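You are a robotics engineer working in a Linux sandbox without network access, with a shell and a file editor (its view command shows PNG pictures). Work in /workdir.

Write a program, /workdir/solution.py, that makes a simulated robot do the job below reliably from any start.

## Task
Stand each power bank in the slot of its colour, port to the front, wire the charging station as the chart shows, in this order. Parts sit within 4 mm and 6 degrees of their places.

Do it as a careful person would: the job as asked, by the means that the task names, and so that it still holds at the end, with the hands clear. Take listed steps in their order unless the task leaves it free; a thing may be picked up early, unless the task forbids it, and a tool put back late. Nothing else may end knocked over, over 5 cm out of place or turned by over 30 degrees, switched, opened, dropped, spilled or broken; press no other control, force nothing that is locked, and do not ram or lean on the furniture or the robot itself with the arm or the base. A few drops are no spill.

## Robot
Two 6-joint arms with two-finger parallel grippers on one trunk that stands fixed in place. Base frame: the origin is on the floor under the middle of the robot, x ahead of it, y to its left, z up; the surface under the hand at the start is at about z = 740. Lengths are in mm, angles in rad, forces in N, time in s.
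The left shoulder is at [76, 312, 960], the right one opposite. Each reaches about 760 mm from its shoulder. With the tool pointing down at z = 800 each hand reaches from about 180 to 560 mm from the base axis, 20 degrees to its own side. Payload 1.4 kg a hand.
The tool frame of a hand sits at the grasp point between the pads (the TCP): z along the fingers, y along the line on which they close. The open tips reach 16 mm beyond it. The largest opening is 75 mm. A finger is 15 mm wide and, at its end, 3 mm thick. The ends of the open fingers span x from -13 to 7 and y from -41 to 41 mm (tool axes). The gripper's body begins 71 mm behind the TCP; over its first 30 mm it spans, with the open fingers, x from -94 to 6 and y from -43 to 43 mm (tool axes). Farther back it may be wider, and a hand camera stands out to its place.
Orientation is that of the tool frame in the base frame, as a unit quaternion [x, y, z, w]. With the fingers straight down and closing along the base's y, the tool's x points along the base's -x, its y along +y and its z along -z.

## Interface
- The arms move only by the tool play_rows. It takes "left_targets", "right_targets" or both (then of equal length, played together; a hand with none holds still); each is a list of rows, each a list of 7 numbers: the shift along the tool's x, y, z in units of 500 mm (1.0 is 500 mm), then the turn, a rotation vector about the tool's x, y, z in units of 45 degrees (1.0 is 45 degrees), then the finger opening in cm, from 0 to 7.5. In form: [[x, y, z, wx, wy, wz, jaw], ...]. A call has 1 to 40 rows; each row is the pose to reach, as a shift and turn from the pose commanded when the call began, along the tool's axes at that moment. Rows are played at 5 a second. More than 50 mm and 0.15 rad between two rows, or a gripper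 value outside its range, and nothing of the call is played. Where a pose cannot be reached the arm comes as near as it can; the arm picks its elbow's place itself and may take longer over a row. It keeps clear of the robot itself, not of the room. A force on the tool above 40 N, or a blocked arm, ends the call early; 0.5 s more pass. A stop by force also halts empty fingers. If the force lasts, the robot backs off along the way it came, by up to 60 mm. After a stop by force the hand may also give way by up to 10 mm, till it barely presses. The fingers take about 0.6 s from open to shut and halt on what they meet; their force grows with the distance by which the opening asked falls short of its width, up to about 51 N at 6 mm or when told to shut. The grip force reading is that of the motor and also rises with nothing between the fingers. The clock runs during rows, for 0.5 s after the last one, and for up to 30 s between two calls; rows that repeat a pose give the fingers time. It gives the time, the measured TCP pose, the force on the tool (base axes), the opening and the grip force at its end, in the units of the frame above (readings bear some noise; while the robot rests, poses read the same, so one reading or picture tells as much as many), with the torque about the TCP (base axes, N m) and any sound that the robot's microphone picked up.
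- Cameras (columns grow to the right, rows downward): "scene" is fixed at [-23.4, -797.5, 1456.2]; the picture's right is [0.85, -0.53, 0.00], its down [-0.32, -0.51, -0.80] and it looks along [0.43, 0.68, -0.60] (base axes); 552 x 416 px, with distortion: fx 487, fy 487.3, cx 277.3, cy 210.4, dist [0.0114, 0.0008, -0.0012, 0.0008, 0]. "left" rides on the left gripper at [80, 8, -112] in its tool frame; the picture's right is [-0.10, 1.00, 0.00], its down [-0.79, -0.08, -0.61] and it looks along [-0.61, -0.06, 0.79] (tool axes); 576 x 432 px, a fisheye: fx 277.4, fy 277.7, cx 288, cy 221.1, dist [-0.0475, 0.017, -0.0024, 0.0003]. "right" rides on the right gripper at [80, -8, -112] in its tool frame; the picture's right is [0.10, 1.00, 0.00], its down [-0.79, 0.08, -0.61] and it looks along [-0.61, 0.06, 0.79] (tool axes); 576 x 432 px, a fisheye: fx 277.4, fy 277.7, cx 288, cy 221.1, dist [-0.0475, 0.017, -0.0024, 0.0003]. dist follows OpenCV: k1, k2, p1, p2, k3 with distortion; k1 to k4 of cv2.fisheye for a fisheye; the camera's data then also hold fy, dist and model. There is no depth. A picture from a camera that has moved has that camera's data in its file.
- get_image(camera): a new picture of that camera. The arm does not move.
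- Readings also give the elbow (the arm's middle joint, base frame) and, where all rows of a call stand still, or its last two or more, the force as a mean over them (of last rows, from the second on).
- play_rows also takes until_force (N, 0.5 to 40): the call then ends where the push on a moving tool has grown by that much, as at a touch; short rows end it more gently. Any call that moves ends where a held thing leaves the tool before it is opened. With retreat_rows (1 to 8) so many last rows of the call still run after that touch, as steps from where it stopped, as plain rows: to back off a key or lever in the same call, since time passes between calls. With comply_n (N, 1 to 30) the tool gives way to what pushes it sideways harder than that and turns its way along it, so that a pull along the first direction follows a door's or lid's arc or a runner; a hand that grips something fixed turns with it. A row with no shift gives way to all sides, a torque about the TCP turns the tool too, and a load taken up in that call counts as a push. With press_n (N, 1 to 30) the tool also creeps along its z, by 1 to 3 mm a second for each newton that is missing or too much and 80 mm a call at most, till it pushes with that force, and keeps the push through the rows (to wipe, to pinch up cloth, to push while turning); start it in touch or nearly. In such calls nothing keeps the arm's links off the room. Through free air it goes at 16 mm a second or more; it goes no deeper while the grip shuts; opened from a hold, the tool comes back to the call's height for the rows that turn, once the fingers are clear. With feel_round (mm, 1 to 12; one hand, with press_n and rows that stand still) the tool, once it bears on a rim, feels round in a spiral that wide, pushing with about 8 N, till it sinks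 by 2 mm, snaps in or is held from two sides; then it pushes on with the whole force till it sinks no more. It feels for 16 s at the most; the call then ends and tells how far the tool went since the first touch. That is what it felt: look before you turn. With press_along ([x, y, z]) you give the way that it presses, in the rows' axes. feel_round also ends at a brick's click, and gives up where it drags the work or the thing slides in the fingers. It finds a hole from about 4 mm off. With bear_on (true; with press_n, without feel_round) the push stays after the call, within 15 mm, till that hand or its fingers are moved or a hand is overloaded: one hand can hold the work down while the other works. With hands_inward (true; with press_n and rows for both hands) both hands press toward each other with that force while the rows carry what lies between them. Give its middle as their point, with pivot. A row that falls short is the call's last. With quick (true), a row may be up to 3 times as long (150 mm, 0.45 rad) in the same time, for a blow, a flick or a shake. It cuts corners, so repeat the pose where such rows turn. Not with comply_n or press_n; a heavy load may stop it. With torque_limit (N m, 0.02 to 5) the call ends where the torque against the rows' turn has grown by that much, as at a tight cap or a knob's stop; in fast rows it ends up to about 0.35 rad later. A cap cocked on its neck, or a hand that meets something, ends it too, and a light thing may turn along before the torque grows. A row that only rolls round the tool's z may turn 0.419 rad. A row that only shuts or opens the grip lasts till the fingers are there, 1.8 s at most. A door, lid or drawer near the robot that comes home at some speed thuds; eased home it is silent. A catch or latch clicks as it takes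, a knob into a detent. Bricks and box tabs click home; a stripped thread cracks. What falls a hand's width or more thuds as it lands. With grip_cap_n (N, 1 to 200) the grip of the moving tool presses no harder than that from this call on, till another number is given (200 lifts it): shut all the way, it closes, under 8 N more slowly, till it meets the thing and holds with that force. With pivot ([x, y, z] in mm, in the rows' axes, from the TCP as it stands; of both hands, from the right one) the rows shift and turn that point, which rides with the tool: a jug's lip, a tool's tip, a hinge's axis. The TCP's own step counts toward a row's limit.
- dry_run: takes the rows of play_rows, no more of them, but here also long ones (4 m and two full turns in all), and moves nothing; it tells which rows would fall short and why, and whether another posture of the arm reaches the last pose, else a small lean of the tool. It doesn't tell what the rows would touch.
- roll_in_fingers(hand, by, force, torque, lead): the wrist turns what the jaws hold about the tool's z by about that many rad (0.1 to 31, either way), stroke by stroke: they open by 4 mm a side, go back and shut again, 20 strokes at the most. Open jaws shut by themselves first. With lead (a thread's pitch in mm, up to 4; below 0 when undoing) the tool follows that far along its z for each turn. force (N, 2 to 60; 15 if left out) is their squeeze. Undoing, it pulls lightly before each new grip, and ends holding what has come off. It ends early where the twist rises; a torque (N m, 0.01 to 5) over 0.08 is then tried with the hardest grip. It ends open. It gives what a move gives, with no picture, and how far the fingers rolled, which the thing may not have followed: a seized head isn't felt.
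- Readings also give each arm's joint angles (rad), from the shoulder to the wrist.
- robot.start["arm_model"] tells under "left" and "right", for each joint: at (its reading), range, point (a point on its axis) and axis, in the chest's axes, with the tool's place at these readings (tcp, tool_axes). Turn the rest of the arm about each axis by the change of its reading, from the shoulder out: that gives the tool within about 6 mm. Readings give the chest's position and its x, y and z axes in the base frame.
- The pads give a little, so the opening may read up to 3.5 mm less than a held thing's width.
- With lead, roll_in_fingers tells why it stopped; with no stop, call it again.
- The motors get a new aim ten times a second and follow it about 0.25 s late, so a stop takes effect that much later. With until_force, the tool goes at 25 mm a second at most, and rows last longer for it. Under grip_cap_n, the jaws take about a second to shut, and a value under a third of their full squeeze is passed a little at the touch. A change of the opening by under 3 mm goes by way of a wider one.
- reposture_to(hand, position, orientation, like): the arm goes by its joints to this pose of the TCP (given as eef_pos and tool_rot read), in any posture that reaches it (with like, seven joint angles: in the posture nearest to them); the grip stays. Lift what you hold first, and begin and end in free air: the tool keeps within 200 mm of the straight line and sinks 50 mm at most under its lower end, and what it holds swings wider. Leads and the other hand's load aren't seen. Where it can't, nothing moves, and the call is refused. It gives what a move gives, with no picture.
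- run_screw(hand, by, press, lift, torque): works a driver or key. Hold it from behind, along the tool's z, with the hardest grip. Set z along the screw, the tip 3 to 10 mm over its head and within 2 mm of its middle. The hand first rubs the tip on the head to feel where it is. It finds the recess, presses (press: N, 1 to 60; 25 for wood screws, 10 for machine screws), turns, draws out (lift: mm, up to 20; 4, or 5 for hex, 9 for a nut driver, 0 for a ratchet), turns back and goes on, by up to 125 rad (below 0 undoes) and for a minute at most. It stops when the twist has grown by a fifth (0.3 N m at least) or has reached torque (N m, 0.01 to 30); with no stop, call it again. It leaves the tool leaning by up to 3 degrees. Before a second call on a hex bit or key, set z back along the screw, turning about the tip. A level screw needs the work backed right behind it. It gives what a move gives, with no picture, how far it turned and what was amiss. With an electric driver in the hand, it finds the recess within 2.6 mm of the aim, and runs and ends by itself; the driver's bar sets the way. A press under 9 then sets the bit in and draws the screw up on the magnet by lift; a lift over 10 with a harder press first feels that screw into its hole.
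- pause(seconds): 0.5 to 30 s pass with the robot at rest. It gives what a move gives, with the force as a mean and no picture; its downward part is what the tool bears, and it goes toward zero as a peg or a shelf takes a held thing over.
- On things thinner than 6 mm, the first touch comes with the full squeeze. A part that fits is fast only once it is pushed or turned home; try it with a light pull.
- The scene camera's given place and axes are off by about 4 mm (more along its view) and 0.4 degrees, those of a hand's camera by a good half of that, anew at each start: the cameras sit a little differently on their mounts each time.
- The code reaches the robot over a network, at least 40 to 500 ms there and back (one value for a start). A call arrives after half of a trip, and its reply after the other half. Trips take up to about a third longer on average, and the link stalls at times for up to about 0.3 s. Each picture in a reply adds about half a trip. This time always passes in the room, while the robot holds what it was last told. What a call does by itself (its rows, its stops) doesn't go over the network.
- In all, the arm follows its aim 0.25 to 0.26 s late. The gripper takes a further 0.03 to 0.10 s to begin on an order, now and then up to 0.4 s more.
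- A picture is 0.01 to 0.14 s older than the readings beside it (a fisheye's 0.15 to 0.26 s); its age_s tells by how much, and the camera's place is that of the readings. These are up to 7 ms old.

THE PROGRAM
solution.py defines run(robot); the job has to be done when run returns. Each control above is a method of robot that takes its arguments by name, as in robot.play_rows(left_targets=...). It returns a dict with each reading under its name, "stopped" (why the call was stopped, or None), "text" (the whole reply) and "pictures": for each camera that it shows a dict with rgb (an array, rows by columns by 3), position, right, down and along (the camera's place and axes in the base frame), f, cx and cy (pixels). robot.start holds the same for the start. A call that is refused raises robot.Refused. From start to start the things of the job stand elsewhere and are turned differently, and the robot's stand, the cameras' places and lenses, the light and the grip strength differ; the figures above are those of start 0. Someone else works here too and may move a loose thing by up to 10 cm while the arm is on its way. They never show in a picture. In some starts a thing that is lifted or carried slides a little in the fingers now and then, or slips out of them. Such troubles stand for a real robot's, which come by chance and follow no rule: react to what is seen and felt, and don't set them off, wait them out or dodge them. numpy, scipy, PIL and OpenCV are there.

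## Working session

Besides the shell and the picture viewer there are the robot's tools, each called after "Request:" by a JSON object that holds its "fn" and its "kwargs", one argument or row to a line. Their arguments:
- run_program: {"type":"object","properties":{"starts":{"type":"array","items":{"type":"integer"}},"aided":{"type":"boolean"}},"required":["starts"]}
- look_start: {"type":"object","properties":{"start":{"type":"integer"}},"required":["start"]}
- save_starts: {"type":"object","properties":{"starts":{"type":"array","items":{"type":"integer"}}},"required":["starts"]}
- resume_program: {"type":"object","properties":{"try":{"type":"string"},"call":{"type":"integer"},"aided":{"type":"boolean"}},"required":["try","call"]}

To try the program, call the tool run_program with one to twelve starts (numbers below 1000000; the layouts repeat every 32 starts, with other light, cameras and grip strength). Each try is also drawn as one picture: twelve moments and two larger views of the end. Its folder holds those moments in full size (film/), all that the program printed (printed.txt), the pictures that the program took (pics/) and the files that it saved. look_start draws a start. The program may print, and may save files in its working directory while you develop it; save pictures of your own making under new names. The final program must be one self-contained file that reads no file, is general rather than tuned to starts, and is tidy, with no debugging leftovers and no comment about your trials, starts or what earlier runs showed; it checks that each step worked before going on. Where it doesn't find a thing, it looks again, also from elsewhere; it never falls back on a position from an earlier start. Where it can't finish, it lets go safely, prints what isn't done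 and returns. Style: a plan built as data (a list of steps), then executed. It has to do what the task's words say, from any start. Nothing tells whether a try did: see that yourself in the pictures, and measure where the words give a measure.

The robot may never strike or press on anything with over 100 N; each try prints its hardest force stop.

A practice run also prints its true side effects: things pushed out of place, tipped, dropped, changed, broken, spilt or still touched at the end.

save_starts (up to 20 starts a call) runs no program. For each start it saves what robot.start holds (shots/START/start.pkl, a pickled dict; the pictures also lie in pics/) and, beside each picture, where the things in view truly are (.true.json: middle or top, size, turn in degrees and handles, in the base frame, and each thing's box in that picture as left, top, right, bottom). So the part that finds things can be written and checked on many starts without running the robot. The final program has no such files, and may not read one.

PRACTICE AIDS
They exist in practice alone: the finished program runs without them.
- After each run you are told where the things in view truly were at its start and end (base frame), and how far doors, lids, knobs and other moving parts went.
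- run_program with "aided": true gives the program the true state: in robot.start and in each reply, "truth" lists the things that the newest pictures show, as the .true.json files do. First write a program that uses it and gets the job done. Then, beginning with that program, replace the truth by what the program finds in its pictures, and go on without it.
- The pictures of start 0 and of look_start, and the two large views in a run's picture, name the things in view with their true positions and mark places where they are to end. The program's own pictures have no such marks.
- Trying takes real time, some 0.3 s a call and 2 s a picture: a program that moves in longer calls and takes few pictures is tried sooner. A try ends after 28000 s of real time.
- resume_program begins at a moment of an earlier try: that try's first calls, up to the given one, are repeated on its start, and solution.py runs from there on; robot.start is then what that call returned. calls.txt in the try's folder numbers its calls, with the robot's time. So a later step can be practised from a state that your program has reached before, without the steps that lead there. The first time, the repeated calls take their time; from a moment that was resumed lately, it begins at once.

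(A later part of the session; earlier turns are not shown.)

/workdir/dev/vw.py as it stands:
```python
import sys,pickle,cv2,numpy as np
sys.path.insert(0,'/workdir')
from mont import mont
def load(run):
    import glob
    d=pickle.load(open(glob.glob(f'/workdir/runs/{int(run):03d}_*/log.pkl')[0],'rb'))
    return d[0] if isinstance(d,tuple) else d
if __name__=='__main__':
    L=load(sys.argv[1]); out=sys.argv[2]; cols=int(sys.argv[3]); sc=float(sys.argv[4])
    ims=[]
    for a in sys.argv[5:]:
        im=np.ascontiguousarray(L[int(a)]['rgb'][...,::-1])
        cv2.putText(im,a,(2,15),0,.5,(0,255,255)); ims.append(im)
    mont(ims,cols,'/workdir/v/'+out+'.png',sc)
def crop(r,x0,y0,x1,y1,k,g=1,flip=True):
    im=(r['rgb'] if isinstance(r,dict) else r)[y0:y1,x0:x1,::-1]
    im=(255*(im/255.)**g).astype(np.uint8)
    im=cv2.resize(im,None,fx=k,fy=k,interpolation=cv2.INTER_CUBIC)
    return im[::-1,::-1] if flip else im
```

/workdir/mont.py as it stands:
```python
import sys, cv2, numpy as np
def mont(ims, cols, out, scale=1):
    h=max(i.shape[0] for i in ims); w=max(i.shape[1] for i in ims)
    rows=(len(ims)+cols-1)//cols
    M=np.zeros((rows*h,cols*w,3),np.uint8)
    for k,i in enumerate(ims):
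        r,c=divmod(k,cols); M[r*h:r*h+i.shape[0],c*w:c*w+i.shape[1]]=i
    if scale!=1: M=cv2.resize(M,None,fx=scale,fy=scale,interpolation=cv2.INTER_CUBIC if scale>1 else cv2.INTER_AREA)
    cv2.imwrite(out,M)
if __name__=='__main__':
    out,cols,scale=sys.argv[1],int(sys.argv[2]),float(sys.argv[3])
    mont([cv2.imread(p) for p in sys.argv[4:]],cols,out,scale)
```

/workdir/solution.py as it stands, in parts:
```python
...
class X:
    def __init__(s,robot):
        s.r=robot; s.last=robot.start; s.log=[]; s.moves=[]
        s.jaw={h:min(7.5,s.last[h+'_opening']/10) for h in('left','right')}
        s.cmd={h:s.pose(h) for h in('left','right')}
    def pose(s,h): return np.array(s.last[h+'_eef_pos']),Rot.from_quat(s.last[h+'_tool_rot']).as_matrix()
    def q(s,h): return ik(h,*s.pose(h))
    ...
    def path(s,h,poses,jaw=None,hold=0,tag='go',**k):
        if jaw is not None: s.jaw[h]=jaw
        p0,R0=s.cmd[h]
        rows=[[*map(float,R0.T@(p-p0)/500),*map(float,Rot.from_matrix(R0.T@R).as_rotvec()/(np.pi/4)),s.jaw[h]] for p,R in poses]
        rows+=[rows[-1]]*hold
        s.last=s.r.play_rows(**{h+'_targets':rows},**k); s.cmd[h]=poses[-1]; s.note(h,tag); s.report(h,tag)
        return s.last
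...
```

View /workdir/v/b.png

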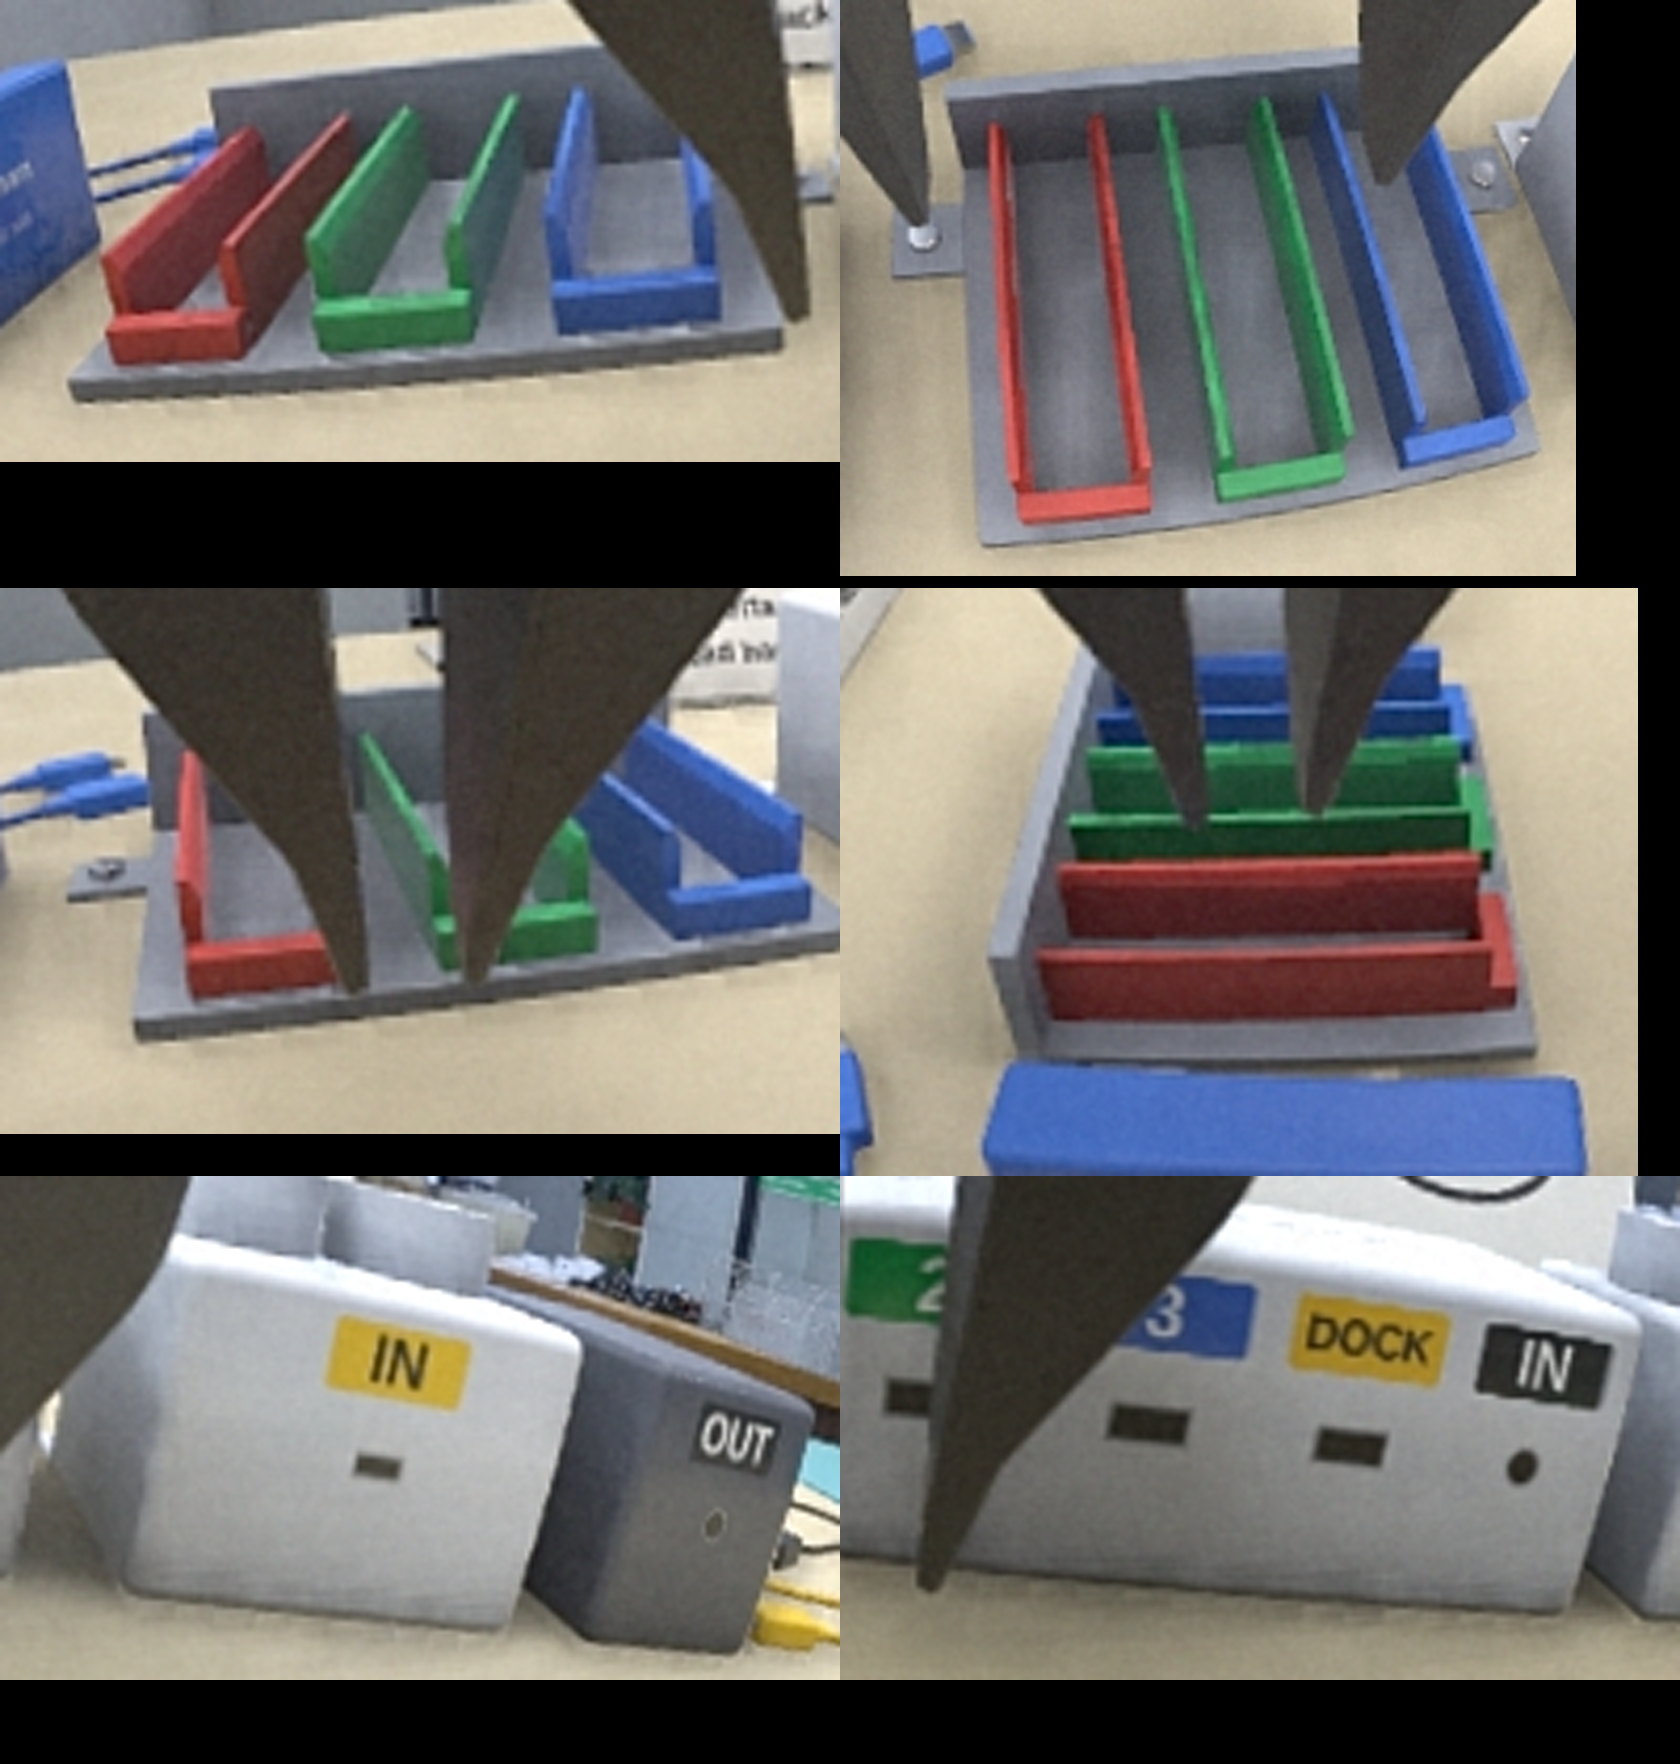

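```bash
cd /workdir; mkdir -p src
cat > src/10_geom.py <<'E'
# ---------------------------------------------------------------- geometry

DEG = np.pi / 180
TABLE = 740.0
UP = np.array([0.0, 0.0, 1.0])
FINGERS_DOWN = np.diag([-1.0, 1.0, -1.0])


def rx(a):
    c, s = np.cos(a), np.sin(a)
    return np.array([[1, 0, 0], [0, c, -s], [0, s, c]])


def ry(a):
    c, s = np.cos(a), np.sin(a)
    return np.array([[c, 0, s], [0, 1, 0], [-s, 0, c]])


def rz(a):
    c, s = np.cos(a), np.sin(a)
    return np.array([[c, -s, 0], [s, c, 0], [0, 0, 1]])


def pose(place=(0, 0, 0), axes=None):
    """A 4 x 4 rigid transform."""
    T = np.eye(4)
    T[:3, 3] = place
    if axes is not None:
        T[:3, :3] = axes
    return T


def inv(T):
    return pose(-T[:3, :3].T @ T[:3, 3], T[:3, :3].T)


def apply(T, points):
    return np.asarray(points, float) @ T[:3, :3].T + T[:3, 3]


def nudge(step):
    """The transform for a step of six numbers: a shift and a rotation vector."""
    return pose(step[:3], cv2.Rodrigues(np.array(step[3:], float))[0])


def offset(A, B):
    """The step, in A's axes, that takes A to B."""
    D = inv(A) @ B
    return np.r_[D[:3, 3], Rotation.from_matrix(D[:3, :3]).as_rotvec()]


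def adjoint(T):
    """Carries small steps from the frame T to the frame that T is given in."""
    A = np.zeros((6, 6))
    A[:3, :3] = A[3:, 3:] = T[:3, :3]
    A[:3, 3:] = np.cross(T[:3, 3], T[:3, :3].T).T
    return A


def spread(shift, degrees):
    """A covariance from standard deviations in mm and in degrees."""
    return np.diag(np.r_[np.broadcast_to(shift, 3), np.broadcast_to(degrees, 3) * DEG] ** 2.0)


def heading(T):
    return np.arctan2(T[1, 0], T[0, 0])


def wrap(angle):
    return (angle + np.pi) % (2 * np.pi) - np.pi


def unit(v):
    return v / (np.linalg.norm(v, axis=-1, keepdims=True) + 1e-12)


def grid(*axes):
    """All combinations of the given values, one to a row."""
    return np.stack(np.meshgrid(*axes, indexing="ij"), -1).reshape(-1, len(axes)).astype(float)


def tool_axes(yaw, lean):
    """Fingers down, then leant forward by `lean`, then turned about the vertical."""
    return rz(yaw) @ ry(-lean) @ FINGERS_DOWN


E
cat > src/00_head.py <<'E'
"""Stand three power banks in their slots, then wire the charging station."""
from dataclasses import dataclass, field

import cv2
import numpy as np
from scipy import ndimage
from scipy.spatial.transform import Rotation


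E
cat > src/20_picture.py <<'E'
# ---------------------------------------------------------------- pictures

INKS = ["red", "green", "blue", "yellow", "dark", "pale", "metal"]
LEAST_STEP = np.array([0.06, 0.04, 0.05, 0.07, 0.07, 0.03, 0.06])   # of an edge, for each ink


def ink_maps(rgb):
    """How strongly each pixel shows each ink; the last axis follows INKS."""
    r, g, b = rgb[..., 0], rgb[..., 1], rgb[..., 2]
    total = r + g + b + 30
    shade = 0.3 * np.log(total)
    return np.stack([(r - np.maximum(g, b)) / total, (g - np.maximum(r, b)) / total,
                     (b - np.maximum(r, g)) / total, (np.minimum(r, g) - b) / total,
                     -shade, (b - r) / total, shade + 2 * (b - r) / total], -1)


class Picture:
    """One picture with its lens. Points are given in the camera's own frame."""

    def __init__(self, shot):
        self.rgb = np.asarray(shot["rgb"], np.float32)
        self.size = np.array(self.rgb.shape[1::-1])
        self.focal = np.array([shot["f"], shot.get("fy", shot["f"])])
        self.middle = np.array([shot["cx"], shot["cy"]])
        self.k = np.array(shot.get("dist", np.zeros(5)), float)
        self.fisheye = shot.get("model") == "fisheye"
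        axes = Rotation.from_matrix(np.c_[shot["right"], shot["down"], shot["along"]])
        self.camera = pose(shot["position"], axes.as_matrix())
        self.inks = ink_maps(cv2.GaussianBlur(self.rgb, (0, 0), 0.6))
        self.clear = np.ones(self.rgb.shape[:2], np.uint8)
        if self.fisheye:
            v, u = np.indices(self.clear.shape)
            self.clear[np.hypot(u - self.middle[0], v - self.middle[1]) > 1.03 * self.focal[0]] = 0

    def project(self, points):
        x, y, z = np.moveaxis(np.asarray(points, float), -1, 0)
        if self.fisheye:
            r = np.hypot(x, y) + 1e-9
            t = np.minimum(np.arctan2(r, z), 1.9)
            gain = t * np.polyval(np.r_[self.k[3::-1], 1], t * t) / r
            return np.stack([x * gain, y * gain], -1) * self.focal + self.middle
        x, y = np.clip(np.array([x, y]) / np.maximum(z, 1e-3), -1.5, 1.5)
        k1, k2, p1, p2, k3 = self.k
        r2 = x * x + y * y
        gain = 1 + r2 * (k1 + r2 * (k2 + r2 * k3))
        return np.stack([x * gain + 2 * p1 * x * y + p2 * (r2 + 2 * x * x),
                         y * gain + 2 * p2 * x * y + p1 * (r2 + 2 * y * y)], -1) * self.focal + self.middle

    def rays(self, pixels):
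        u = (np.reshape(pixels, (-1, 2)) - self.middle) / self.focal
        if not self.fisheye:
            u = cv2.undistortPoints(u[:, None], np.eye(3), self.k)[:, 0]
            return unit(np.c_[u, np.ones(len(u))])
        t = d = np.hypot(*u.T) + 1e-9
        for _ in range(8):
            t = d / np.polyval(np.r_[self.k[3::-1], 1], t * t)
        return np.c_[u * (np.sin(t) / d)[:, None], np.cos(t)]

    def cover(self, points, margin=3):
        """Marks the outline of these points as hidden."""
        hull = cv2.convexHull(np.round(self.project(points)).astype(np.int32))
        cv2.fillConvexPoly(self.clear, hull, 0)
        if margin:
            cv2.polylines(self.clear, [hull], True, 0, 2 * margin)

    def nearest(self, layer, pixels):
        u = np.clip(np.round(pixels).astype(int), 0, self.size - 1)
        return layer[u[..., 1], u[..., 0]]

    def shows(self, pixels):
        inside = ((pixels > 1) & (pixels < self.size - 2)).all(-1)
        return inside & (self.nearest(self.clear, pixels) > 0)

    def colours(self, pixels):
        return cv2.remap(self.rgb, pixels.astype(np.float32), None, cv2.INTER_LINEAR,
                         borderMode=cv2.BORDER_REPLICATE)


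E
cat > src/30_shape.py <<'E'
# ---------------------------------------------------------------- shapes and their fit to a picture

class Shape:
    """A rigid thing made of boxes and flat marks, with sample points along its edges.

    A sample holds: a point, the edge's direction, the two normals that meet there, the
    rounding (below zero on the rim of a mark), its ink, its weight and its box's number.
    """

    def __init__(self, pitch):
        self.pitch = pitch
        self.boxes = np.zeros((0, 2, 3))
        self.box_inks = np.zeros(0, int)
        self.samples = np.zeros((0, 16))

    def _edge(self, a, b, first, second, rounding, ink, weight, box, pitch=None):
        count = max(1, int(round(np.linalg.norm(b - a) / (pitch or self.pitch))))
        points = a + np.outer((np.arange(count) + 0.5) / count, b - a)
        rest = np.r_[unit(b - a), first, second, rounding, INKS.index(ink), weight, box]
        self.samples = np.r_[self.samples, np.c_[points, np.tile(rest, (count, 1))]]

    def box(self, xs, ys, zs, ink, rounding=0.0, weight=1.0, pitch=None):
        ends = np.sort(np.array([xs, ys, zs], float), 1).T
        middle, half = ends.mean(0), (ends[1] - ends[0]) / 2 - rounding
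        E = np.eye(3)
        for i in range(3) if weight else ():
            for s, t in grid([-1, 1], [-1, 1]):
                first, second = s * E[i - 1], t * E[i - 2]
                centre = middle + (first + second) * half
                self._edge(centre - E[i] * half, centre + E[i] * half, first, second,
                           rounding, ink, weight, len(self.boxes), pitch)
        self.boxes = np.r_[self.boxes, [ends]]
        self.box_inks = np.r_[self.box_inks, INKS.index(ink)]
        return self

    def mark(self, centre, width, height, ink, disc=False, weight=1.0, pitch=None):
        """A flat mark on the face of the latest box that looks along -x."""
        if disc:
            turn = np.arange(9) * np.pi / 4
            rim = 1.08 * np.c_[np.cos(turn), np.sin(turn)]
        else:
            rim = np.array([[1, 1], [-1, 1], [-1, -1], [1, -1], [1, 1]])
        rim = centre + np.c_[np.zeros(len(rim)), rim * [width / 2, height / 2]]
        for a, b in zip(rim, rim[1:]):
            outward = unit(np.cross(b - a, [1, 0, 0]))
            trim = 0 if disc else 0.7 * unit(b - a)
            self._edge(a + trim, b - trim, [-1, 0, 0], outward, -1, ink, weight, len(self.boxes) - 1, pitch)
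        return self

    def hits(self, eye, points):
        """Where the rays through the points enter each box (1 is the point itself)."""
        step = points - eye
        t = (self.boxes - eye) / np.where(np.abs(step) < 1e-9, 1e-9, step)[:, None, None]
        near, far = t.min(2).max(-1), t.max(2).min(-1)
        return np.where((near < far) & (near > 0), near, np.inf)

    def outline(self, eye):
        """The samples seen from `eye`: their numbers, points and outward directions."""
        S = self.samples
        core, along, first, second, rounding = S[:, :3], S[:, 3:6], S[:, 6:9], S[:, 9:12], S[:, 12]
        view = unit(eye - core)
        a, b = (view * first).sum(1), (view * second).sum(1)
        flat = rounding < 0
        ids = np.flatnonzero(np.where(flat, a > 0.3, a * b < 0))
        out = unit(np.cross(along[ids], view[ids]))
        out *= np.sign((out * (first + second)[ids]).sum(1))[:, None]
        out[flat[ids]] = second[ids][flat[ids]]
        points = core[ids] + out * np.maximum(rounding[ids], 0)[:, None]
        t = self.hits(eye, points + out)
        t[np.arange(len(ids)), S[ids, 15].astype(int)] = np.inf
        nearest = t.min(1)
        alike = np.isfinite(nearest) & (self.box_inks[t.argmin(1)] == S[ids, 13]) & ~flat[ids]
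        keep = (nearest > 0.995) & ~alike
        return ids[keep], points[keep], out[keep]


@dataclass
class Fit:
    """Where a shape lies in a camera's frame, and how well its edges were found."""
    pose: np.ndarray
    information: np.ndarray = field(default_factory=lambda: np.zeros((6, 6)))
    found: int = 0
    share: float = 0.0


def edge_points(picture, shape, seen):
    """The shape's visible samples with their pixels and outward normals in the picture."""
    ids, points, out = shape.outline(inv(seen)[:3, 3])
    pixels = picture.project(apply(seen, points))
    along = unit(picture.project(apply(seen, points + 0.2 * shape.samples[ids, 3:6])) - pixels)
    normals = along[:, ::-1] * [1, -1]
    outward = picture.project(apply(seen, points + 0.2 * out)) - pixels
    normals *= np.sign((normals * outward).sum(1))[:, None]
    keep = picture.shows(pixels - 2 * normals) & picture.shows(pixels + 2 * normals)
    return ids[keep], points[keep], pixels[keep], normals[keep]


def find_edges(picture, inks, pixels, normals, reach):
    """How far along each normal its ink ends, and how clearly (0 to 1)."""
    steps = np.arange(-reach - 2, reach + 2.1, 0.5)
    track = pixels[:, None] + normals[:, None] * steps[:, None]
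    rgb = picture.colours(track)
    rows = np.arange(len(pixels))
    ink = ink_maps(rgb)[rows, :, inks]
    drop = (ink[:, :-8] + ink[:, 2:-6] - ink[:, 6:-2] - ink[:, 8:]) / 2 / LEAST_STEP[inks, None]
    drop *= picture.shows(track)[:, 4:-4]
    best = (drop * np.exp(-0.5 * (steps[4:-4] / reach) ** 2)).argmax(1)
    window = rgb[rows[:, None], best[:, None] + np.arange(9)]
    change = window[:, 0] - window[:, -1]
    part = ((window - window[:, -1:]) * change[:, None]).sum(2) / ((change ** 2).sum(1)[:, None] + 1)
    shift = steps[best] + 0.5 * (np.clip(part, 0, 1).sum(1) - 0.5)
    return shift, np.clip(drop[rows, best] - 0.6, 0, 1)


def fit_shape(picture, shape, seen, covariance, reaches=(6, 4, 2, 2), expected=None):
    """Moves the shape from `seen` till its edges lie on those of the picture.

    `covariance`, in the shape's own axes, tells how far it may stray from `expected`.
    """
    expected = seen if expected is None else expected
    prior = np.linalg.inv(covariance)
    fit = Fit(seen)
    for reach in reaches:
        ids, points, pixels, normals = edge_points(picture, shape, seen)
        if len(ids) < 6:
            return Fit(seen)
        shift, clarity = find_edges(picture, shape.samples[ids, 13].astype(int), pixels, normals, reach)
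        goal = (pixels * normals).sum(1) + shift
        weight = clarity * shape.samples[ids, 14]
        local = apply(seen, points)
        across = (picture.project(local) * normals).sum(1)
        slope = np.stack([(picture.project(local + 0.01 * e) * normals).sum(1) - across
                          for e in seen[:3, :3].T], 1) / 0.01
        J = np.c_[slope, np.cross(points, slope)]
        for scale in (0.6 * reach, 0.4 * reach, 0.3 * reach):
            miss = goal - (picture.project(apply(seen, points)) * normals).sum(1)
            W = weight / (1 + (miss / scale) ** 2) ** 2 / max(1.0, 0.5 * reach) ** 2
            information = J.T @ (J * W[:, None])
            pull = J.T @ (W * miss) + prior @ offset(seen, expected)
            seen = seen @ nudge(np.linalg.solve(information + prior, pull))
        good = (clarity > 0.3) & (np.abs(miss) < 1.0)
        fit = Fit(seen, information, int(good.sum()), float(good.mean()))
    return fit


def best_swing(picture, shape, seen, reach, rolls=(0,)):
    """Turns the camera, by up to `reach` pixels and by each roll, to where the edges match best."""
    layers = cv2.GaussianBlur(picture.inks, (0, 0), 1.2) / LEAST_STEP
    ids, points, pixels, normals = edge_points(picture, shape, seen)
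    if len(ids) < 6:
        return seen
    pick = np.linspace(0, len(ids) - 1, min(len(ids), 300)).astype(int)
    inks, normals = shape.samples[ids[pick], 13].astype(int), normals[pick]
    weight, local = shape.samples[ids[pick], 14], apply(seen, points[pick])
    steps = np.arange(-reach, reach + 1, 2.5) / picture.focal[0]
    turns = Rotation.from_rotvec(grid(steps, steps, np.array(rolls) * DEG)).as_matrix()
    moved = picture.project(local @ turns.transpose(0, 2, 1))
    sides = [np.clip(np.round(moved + s * normals).astype(int), 0, picture.size - 1) for s in (-2, 2)]
    inner, outer = (layers[u[..., 1], u[..., 0], inks] for u in sides)
    score = (np.clip(inner - outer, -0.5, 1.5) * picture.shows(moved)) @ weight
    return pose(axes=turns[score.argmax()]) @ seen


E
cat > dev/ba.py <<'E'
import sys; sys.path.insert(0,'/workdir/dev')
for f in ['00_head','10_geom','20_picture','30_shape']: exec(open(f'/workdir/src/{f}.py').read())
from vw import load,mont
np.set_printoptions(precision=2,suppress=True,linewidth=170)
D0=dict(hubw=98,hubd=74,hubh=58,hubr=3,pitch=38,lw=30,lh=13,lz=46,pz=26,pw=13,ph=5.5,pd=6.5,
 dx=0,dy=-166,dw=45,dd=80,dh=55,dlw=30,dlh=13,dlz=42,dpz=25,dpw=9,dph=3.5,
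 sx=0,sy=-267,sw=29,sd=100,sh=58,slw=26,slh=12,slz=43,spz=25,
 ry=193,rp=44,rx0=0,rx1=103,ro=15,ri=12,rh=22,lipx=-5,liph=12,base=4,bw=72,bx0=-13,bx1=108)
def station(D):
    g=type('D',(),D); s=Shape(4)
    s.box((0,g.hubd),(-g.hubw,g.hubw),(0,g.hubh),'pale',g.hubr,.3,6)
    for i,ink in enumerate(['red','green','blue','yellow','dark']):
        y=(2-i)*g.pitch
        s.mark((0,y,g.lz),g.lw,g.lh,ink,pitch=3)
        s.mark((0,y,g.pz),*((g.pw,g.ph) if i<4 else (g.pd,g.pd)),'dark',i==4,pitch=2)
    s.box((g.dx,g.dx+g.dd),(g.dy-g.dw,g.dy+g.dw),(0,g.dh),'pale',g.hubr,.3,6)
    s.mark((g.dx,g.dy,g.dlz),g.dlw,g.dlh,'yellow',pitch=3).mark((g.dx,g.dy,g.dpz),g.dpw,g.dph,'dark',pitch=2)
    s.box((g.sx,g.sx+g.sd),(g.sy-g.sw,g.sy+g.sw),(0,g.sh),'dark',g.hubr,.5,5)
    s.mark((g.sx,g.sy,g.slz),g.slw,g.slh,'dark',pitch=3,weight=.5).mark((g.sx,g.sy,g.spz),g.pd,g.pd,'dark',True,weight=.3)
    s.box((g.bx0,g.bx1),(g.ry-g.bw,g.ry+g.bw),(0,g.base),'dark',0,.3,6)
    s.box((g.rx1,g.bx1),(g.ry-g.bw,g.ry+g.bw),(0,34),'dark',0,0)
    for i,ink in enumerate(['red','green','blue']):
        y=g.ry+(1-i)*g.rp
        for k in(-1,1): s.box((g.rx0,g.rx1),(y+k*g.ri,y+k*g.ro),(g.base,g.rh),ink,0,.4,6)
        s.box((g.lipx,g.rx0),(y-g.ro,y+g.ro),(g.base,g.liph),ink,0,.7,3)
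    return s
MOUNT={}
def hand_parts(w):
    out=[]
    for s in(-1,1):
        rings=[(16,-6,3),(2,-19,6),(-40,-58,25),(-60,-94,27)]
        for (z0,x0,t0),(z1,x1,t1) in zip(rings,rings[1:]):
            out.append(np.array([(x,s*(w/2+t),z) for z,xf,th in((z0,x0,t0),(z1,x1,t1)) for x in(6,xf) for t in(0,th)]))
    out.append(grid([6,-94],[-52,-25,0,25,52],[-58,-90]))
    out.append(grid([-10,-80],[-36,0,36],[-90,-170]))
    return out
def mk(rec):
    P=Picture(rec); h=rec['cam']
    if h!='scene':
        rd=rec['read']; T=pose(rd[h+'_eef_pos'],Rotation.from_quat(rd[h+'_tool_rot']).as_matrix())
        P.mount=inv(T)@P.camera; P.tool=T
        for part in hand_parts(rd[h+'_opening']): P.cover(apply(inv(P.mount),part))
    return P
def draw(P,shape,seen,k=1,im=None,col=(255,0,255),mask=True):
    if im is None:
        im=cv2.resize(np.ascontiguousarray(P.rgb[...,::-1].astype(np.uint8)),None,fx=k,fy=k,interpolation=cv2.INTER_CUBIC)
        if mask:
            cs,_=cv2.findContours(cv2.resize(P.clear,None,fx=k,fy=k,interpolation=cv2.INTER_NEAREST),cv2.RETR_LIST,cv2.CHAIN_APPROX_NONE); cv2.drawContours(im,cs,-1,(0,255,255),1)
    ids,pts,px,n=edge_points(P,shape,seen)
    for u in px: cv2.circle(im,tuple(np.round(((u+.5)*k-.5)*4).astype(int)),2 if k<2 else 4,col,-1,cv2.LINE_AA,2)
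    return im
if __name__=='__main__':
    import time,pickle
    L=load(4)+load(5); S=station(D0); W=pose((464.2,-26.6,740),rz(.6*DEG)); ims=[]; out=[]
    for i,rec in enumerate(L):
        P=mk(rec); s0=inv(P.camera)@W; t=time.time()
        s1=best_swing(P,S,s0,30,(-4,-2,0,2,4))
        A=adjoint(inv(s0)); C=A@spread(12,4)@A.T
        f=fit_shape(P,S,s1,C,(8,6,4,3,2,2),s0)
        print(i,rec['cam'],f.found,round(f.share,2),offset(P.camera,W@inv(f.pose))*[1,1,1,57.3,57.3,57.3],round(time.time()-t,2))
        ims.append(draw(P,S,f.pose)); out.append(f)
    pickle.dump([(f.pose,f.found,f.share) for f in out],open('/workdir/v/fits.pkl','wb'))
    mont([ims[i] for i in (0,1,5,14,19,27,32,36,39)],3,'/workdir/v/a.png')
E
python3 dev/ba.py
```

```text
0 right 177 0.47 [ 3.25 -7.05  6.54 -0.74  1.21 -1.72] 0.22
1 right 133 0.37 [ 2.74 -1.53  7.12 -0.7   1.89 -2.07] 0.15
2 right 143 0.46 [10.51  1.16 10.02  1.63 -0.54  0.58] 0.16
3 right 223 0.61 [18.93 -0.43  4.17  0.56 -1.82  0.24] 0.14
4 right 189 0.58 [14.68 -8.03 -4.61  3.31 -0.38 -1.47] 0.16
5 right 251 0.46 [21.27 -5.01  4.89  0.63 -1.42 -1.37] 0.16
6 right 193 0.42 [ 9.95  5.15 14.82  2.64  0.96 -0.96] 0.15
7 right 65 0.43 [-5.67 -2.19  9.78 -1.01  1.74 -0.19] 0.09
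8 right 53 0.3 [10.39  1.15 13.23  0.55 -0.23  0.75] 0.09
9 right 16 0.76 [ 3.72  2.51  0.01 -1.18  1.43  0.14] 0.04
10 left 311 0.68 [10.57 -5.51 20.3  -1.42 -2.93  1.35] 0.14
11 left 198 0.67 [11.17  1.97 14.07  0.29 -2.66  0.96] 0.13
12 left 239 0.7 [ 2.85  4.63 11.18  2.   -2.13  0.73] 0.13
13 left 397 0.61 [19.13  2.   22.01 -1.05 -3.56  1.54] 0.14
14 left 273 0.58 [ 7.86 -4.14 29.69 -2.44 -1.66  1.38] 0.18
15 left 259 0.61 [ 16.09 -18.78  12.84  -1.42  -0.7    1.71] 0.13
16 scene 244 0.36 [-7.29  0.53 13.81 -0.13  0.49  0.29] 0.13
17 left 235 0.57 [  8.36 -17.13  -2.45  -0.14  -1.02   1.64] 0.13
18 left 224 0.6 [ 15.04 -17.69  -0.48  -1.59  -1.42   1.96] 0.13
19 right 351 0.53 [19.56 -5.11 16.69 -0.83 -1.87 -0.81] 0.15
20 left 99 0.46 [ -1.71 -11.28  -4.65  -1.04  -0.39   1.3 ] 0.1
21 left 255 0.68 [ 10.03 -12.19  -8.56  -1.38  -1.72   3.29] 0.14
22 left 261 0.68 [  9.7  -14.62  -9.02  -1.14  -1.49   2.82] 0.18
23 right 277 0.71 [-0.13  4.37 15.47  1.65 -0.05 -0.59] 0.18
24 left 179 0.48 [ 11.82 -10.28   1.39  -0.22  -0.96   1.94] 0.19
25 right 354 0.54 [20.76 -4.68 16.22 -0.42 -1.76 -1.2 ] 0.21
26 right 176 0.36 [  1.85 -13.97   2.41  -0.67   2.17  -2.57] 0.2
27 right 149 0.31 [ 6.14  4.83  9.03  3.27  1.38 -0.31] 0.15
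28 right 200 0.49 [11.45 -3.37 10.17  1.17 -0.35 -2.5 ] 0.15
29 right 252 0.58 [15.4  -2.97  4.47  1.68 -1.08 -0.93] 0.14
30 right 245 0.67 [13.64 -2.98  8.51  1.54  0.09 -0.32] 0.14
31 right 342 0.61 [18.5   1.12  3.43 -0.46 -1.85 -0.92] 0.14
32 right 145 0.38 [ 6.8  10.21  6.27  0.49 -0.66 -0.91] 0.14
33 right 144 0.38 [ 5.63  7.99  5.01  0.64 -0.66 -0.69] 0.14
34 right 176 0.43 [ 3.3  -0.02  8.5  -0.75  2.25 -0.37] 0.14
35 left 303 0.52 [20.54 -3.98 20.58  0.75 -3.78  1.78] 0.14
36 left 222 0.37 [25.36 -4.57 10.06  0.61 -2.45  2.62] 0.14
37 left 276 0.64 [10.36  1.94 19.81  1.32 -3.05  1.48] 0.13
38 left 279 0.6 [ 3.52 -6.22 13.23 -1.74  0.01  1.98] 0.14
39 left 129 0.55 [ 4.93 -0.72 13.24 -0.17  0.06  2.28] 0.11
40 left 264 0.53 [ 4.12  0.62 15.71 -0.4   0.41  2.73] 0.13
41 left 271 0.55 [ 1.56 -1.1  13.09 -0.25  0.98  2.35] 0.18
42 scene 364 0.54 [-15.05   3.2   17.87   0.07   0.83  -0.28] 0.19
```

View /workdir/v/a.png

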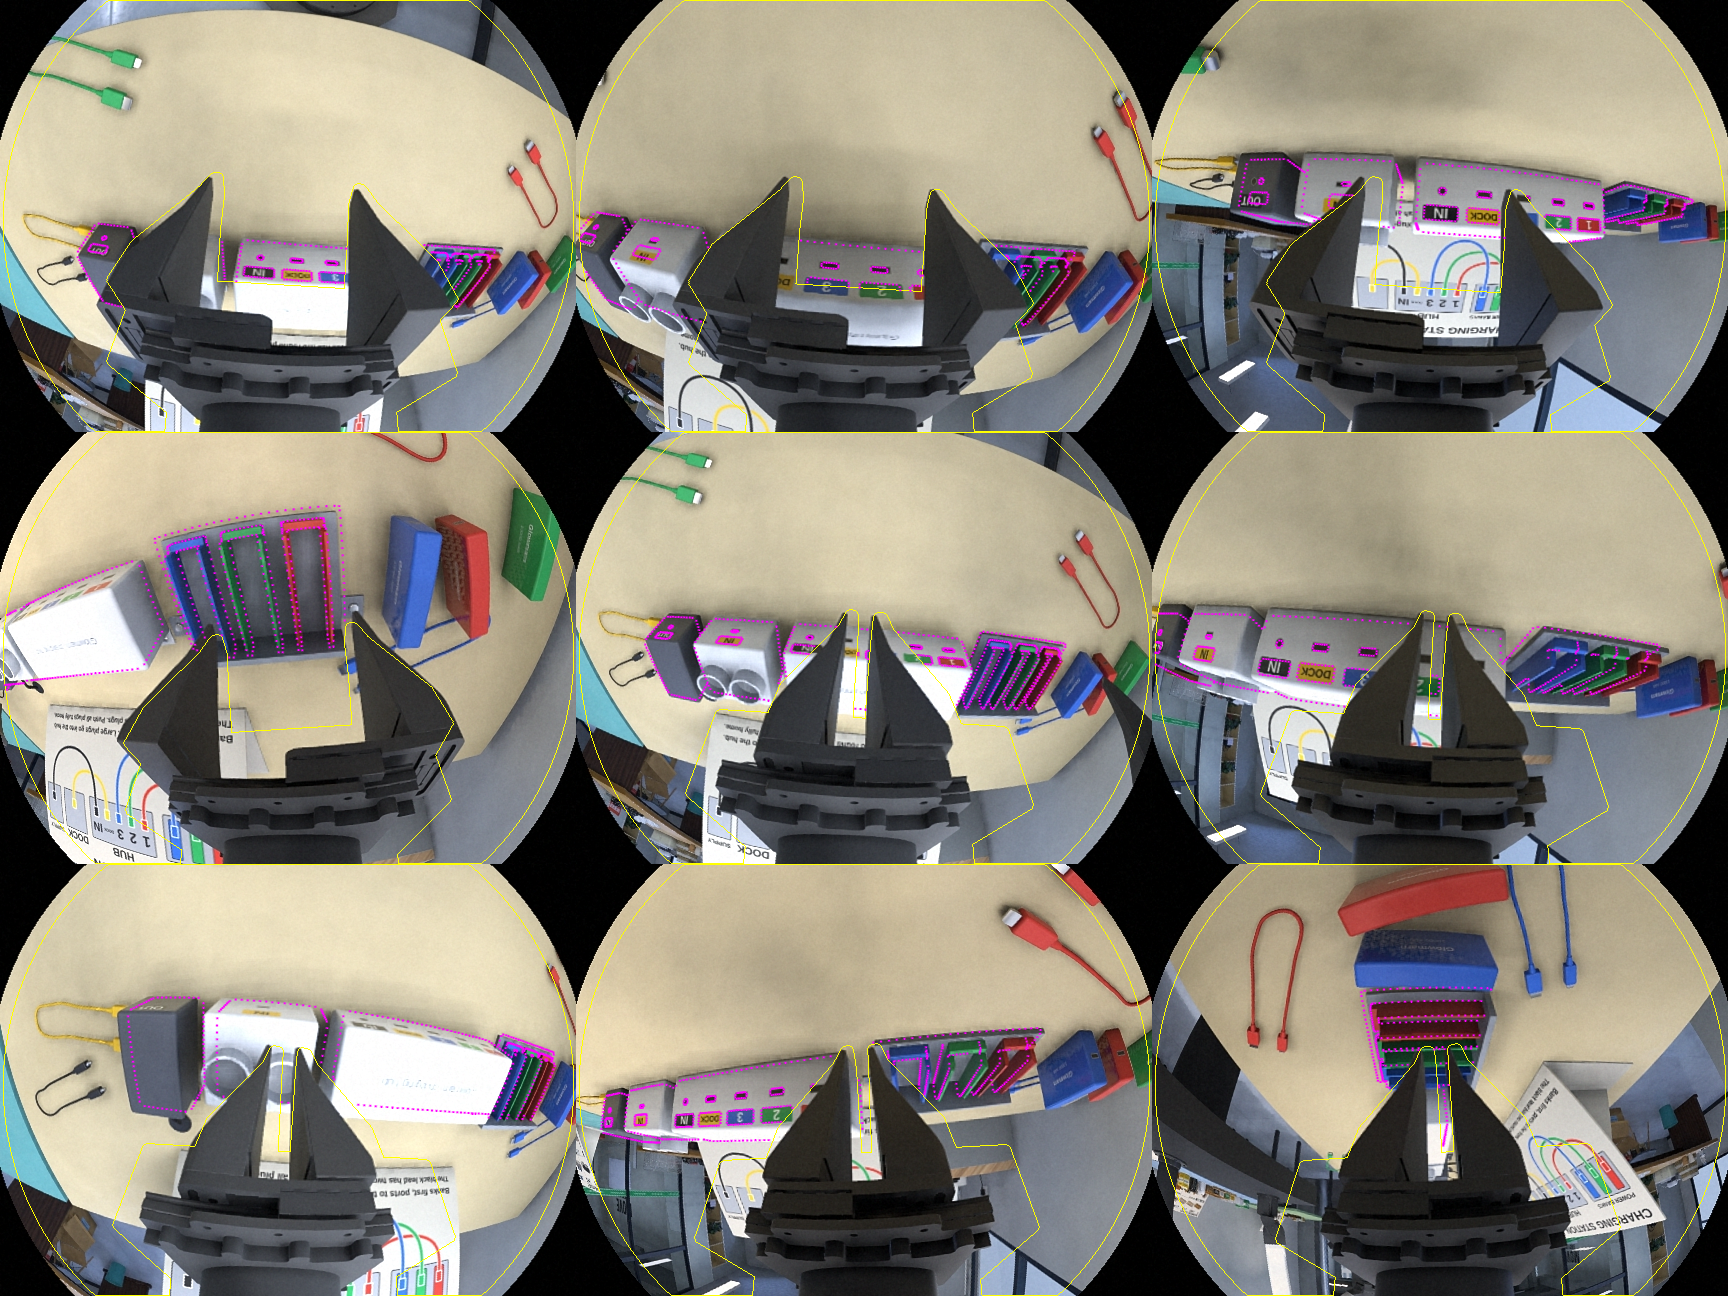

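```bash
cd /workdir; cat > dev/ba2.py <<'E'
from ba import *
import pickle
def bundle(Ps,poses,priors,D,make,free,reaches,sig=5,verbose=True):
    D=dict(D); Dstart=dict(D); n=len(free)
    for reach in reaches:
        S=make(D); dS=[]
        for k in free:
            for e in(1e-4,-1e-4):
                S2=make({**D,k:D[k]+e})
                if len(S2.samples)==len(S.samples): break
            dS.append(((S2.samples[:,:3]-S.samples[:,:3])/e,(S2.samples[:,12]-S.samples[:,12])/e))
        H=np.eye(n)/sig**2; b=np.array([Dstart[k]-D[k] for k in free])/sig**2; keep=[]; tot=[];al=[]
        for i,P in enumerate(Ps):
            seen=poses[i]; ids,pts,px,nr=edge_points(P,S,seen)
            if len(ids)<6: keep.append(None); continue
            sh,cl=find_edges(P,S.samples[ids,13].astype(int),px,nr,reach)
            loc=apply(seen,pts); ac=(P.project(loc)*nr).sum(1)
            sl=np.stack([(P.project(loc+.01*e)*nr).sum(1)-ac for e in seen[:3,:3].T],1)/.01
            out=(pts-S.samples[ids,:3])/np.maximum(S.samples[ids,12],1e-6)[:,None]
            J=np.c_[sl,np.cross(pts,sl)]; K=np.stack([((d[ids]+out*r[ids,None])*sl).sum(1) for d,r in dS],1)
            W=cl*S.samples[ids,14]/(1+(sh/(.5*reach))**2)**2
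            ex,C=priors[i]; pr=np.linalg.inv(C)
            A=J.T@(J*W[:,None])+pr; B=J.T@(K*W[:,None]); a=J.T@(W*sh)+pr@offset(seen,ex); Ai=np.linalg.inv(A)
            H+=K.T@(K*W[:,None])-B.T@Ai@B; b+=K.T@(W*sh)-B.T@Ai@a; keep.append((Ai,B,a)); tot.append(((cl>.3)&(abs(sh)<1)).mean()); al+=list(abs(sh[cl>.3]))
        d=np.linalg.solve(H,b)*1.3
        for k,v in zip(free,d): D[k]+=v
        for i,kp in enumerate(keep):
            if kp: poses[i]=poses[i]@nudge(kp[0]@(kp[2]-kp[1]@d))
        if verbose: print(reach,round(np.mean(tot),3),round(np.median(al),3),end=' | ')
    sd=np.sqrt(np.diag(np.linalg.inv(H)))
    print(); print(', '.join(f'{k}={D[k]:.2f}({s:.2f})' for k,s in zip(free,sd)))
    return D
if __name__=='__main__':
    L=load(4)+load(5); W=pose((464.2,-26.6,740),rz(.6*DEG)); F=pickle.load(open('/workdir/v/fits.pkl','rb'))
    Ps=[mk(r) for r in L]; poses=[f[0] for f in F]; priors=[]
    for P in Ps:
        s0=inv(P.camera)@W; A=adjoint(inv(s0)); priors.append((s0,A@spread(30,8)@A.T))
    free=[k for k in D0 if k not in('pitch',)]
    D=bundle(Ps,poses,priors,D0,station,free,[8]*4+[6]*4+[4]*3)
    S=station(D)
    for i,P in enumerate(Ps):
        s0,C=priors[i]; f=fit_shape(P,S,poses[i],C,(6,4,3,2),s0); g=fit_shape(P,S,best_swing(P,S,s0,30,(-4,-2,0,2,4)),C/4,(8,6,4,3,2,2),s0)
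        poses[i]=max(f,g,key=lambda f:f.found).pose
    D=bundle(Ps,poses,priors,D,station,free,[4]*4+[3]*3+[2]*4); S=station(D)
    pickle.dump((D,poses),open('/workdir/v/ba.pkl','wb'))
    mont([draw(Ps[i],S,poses[i],2,mask=False)[200:650,100:1050] for i in (5,14,19,27,32,36)],2,'/workdir/v/a.png',.9)
E
cd dev; time python3 ba2.py
```

```text
8 0.47 0.903 | 8 0.6 0.517 | 8 0.643 0.446 | 8 0.676 0.404 | 6 0.713 0.363 | 6 0.731 0.318 | 6 0.74 0.303 | 6 0.748 0.292 | 4 0.769 0.268 | 4 0.773 0.245 | 4 0.776 0.24 | 
hubw=100.36(0.20), hubd=85.03(0.35), hubh=65.46(0.37), hubr=5.61(0.33), lw=30.09(0.11), lh=13.26(0.06), lz=51.20(0.14), pz=31.62(0.14), pw=13.96(0.16), ph=6.25(0.08), pd=6.67(0.20), dx=-0.00(0.13), dy=-164.94(0.22), dw=45.57(0.20), dd=82.16(0.53), dh=68.69(0.40), dlw=29.79(0.27), dlh=12.78(0.16), dlz=51.27(0.18), dpz=31.72(0.18), dpw=10.32(0.45), dph=4.21(0.20), sx=-0.11(0.20), sy=-261.37(0.40), sw=30.20(0.18), sd=104.84(0.42), sh=65.07(0.33), slw=23.46(0.58), slh=-8.21(0.24), slz=51.60(0.22), spz=31.70(0.45), ry=200.02(0.26), rp=47.81(0.11), rx0=-0.66(0.16), rx1=101.02(0.39), ro=15.92(0.07), ri=12.65(0.08), rh=28.36(0.17), lipx=-6.99(0.15), liph=14.59(0.17), base=5.92(0.20), bw=74.54(0.25), bx0=-11.38(0.19), bx1=106.27(2.91)
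4 0.79 0.222 | 4 0.79 0.226 | 4 0.789 0.23 | 4 0.789 0.231 | 3 0.8 0.223 | 3 0.802 0.22 | 3 0.801 0.218 | 2 0.815 0.206 | 2 0.819 0.203 | 2 0.813 0.2 | 2 0.814 0.199 | 
hubw=100.17(0.21), hubd=85.33(0.37), hubh=65.24(0.39), hubr=5.16(0.36), lw=30.05(0.11), lh=13.30(0.06), lz=51.53(0.15), pz=31.94(0.14), pw=13.95(0.16), ph=6.24(0.08), pd=6.79(0.21), dx=0.06(0.14), dy=-164.97(0.23), dw=45.22(0.21), dd=84.49(0.66), dh=65.77(0.61), dlw=29.94(0.27), dlh=12.95(0.16), dlz=51.63(0.18), dpz=32.02(0.19), dpw=10.28(0.47), dph=4.18(0.21), sx=0.24(0.21), sy=-261.88(0.42), sw=30.05(0.19), sd=104.86(0.43), sh=64.78(0.36), slw=24.36(0.67), slh=-8.40(0.25), slz=51.79(0.23), spz=31.79(0.61), ry=200.21(0.27), rp=47.90(0.11), rx0=-0.75(0.17), rx1=101.33(0.41), ro=15.89(0.08), ri=12.56(0.09), rh=28.81(0.18), lipx=-7.08(0.15), liph=14.92(0.17), base=6.28(0.20), bw=74.45(0.27), bx0=-11.24(0.20), bx1=105.69(2.87)
real	0m30.361s
user	0m36.981s
sys	0m1.237s
```

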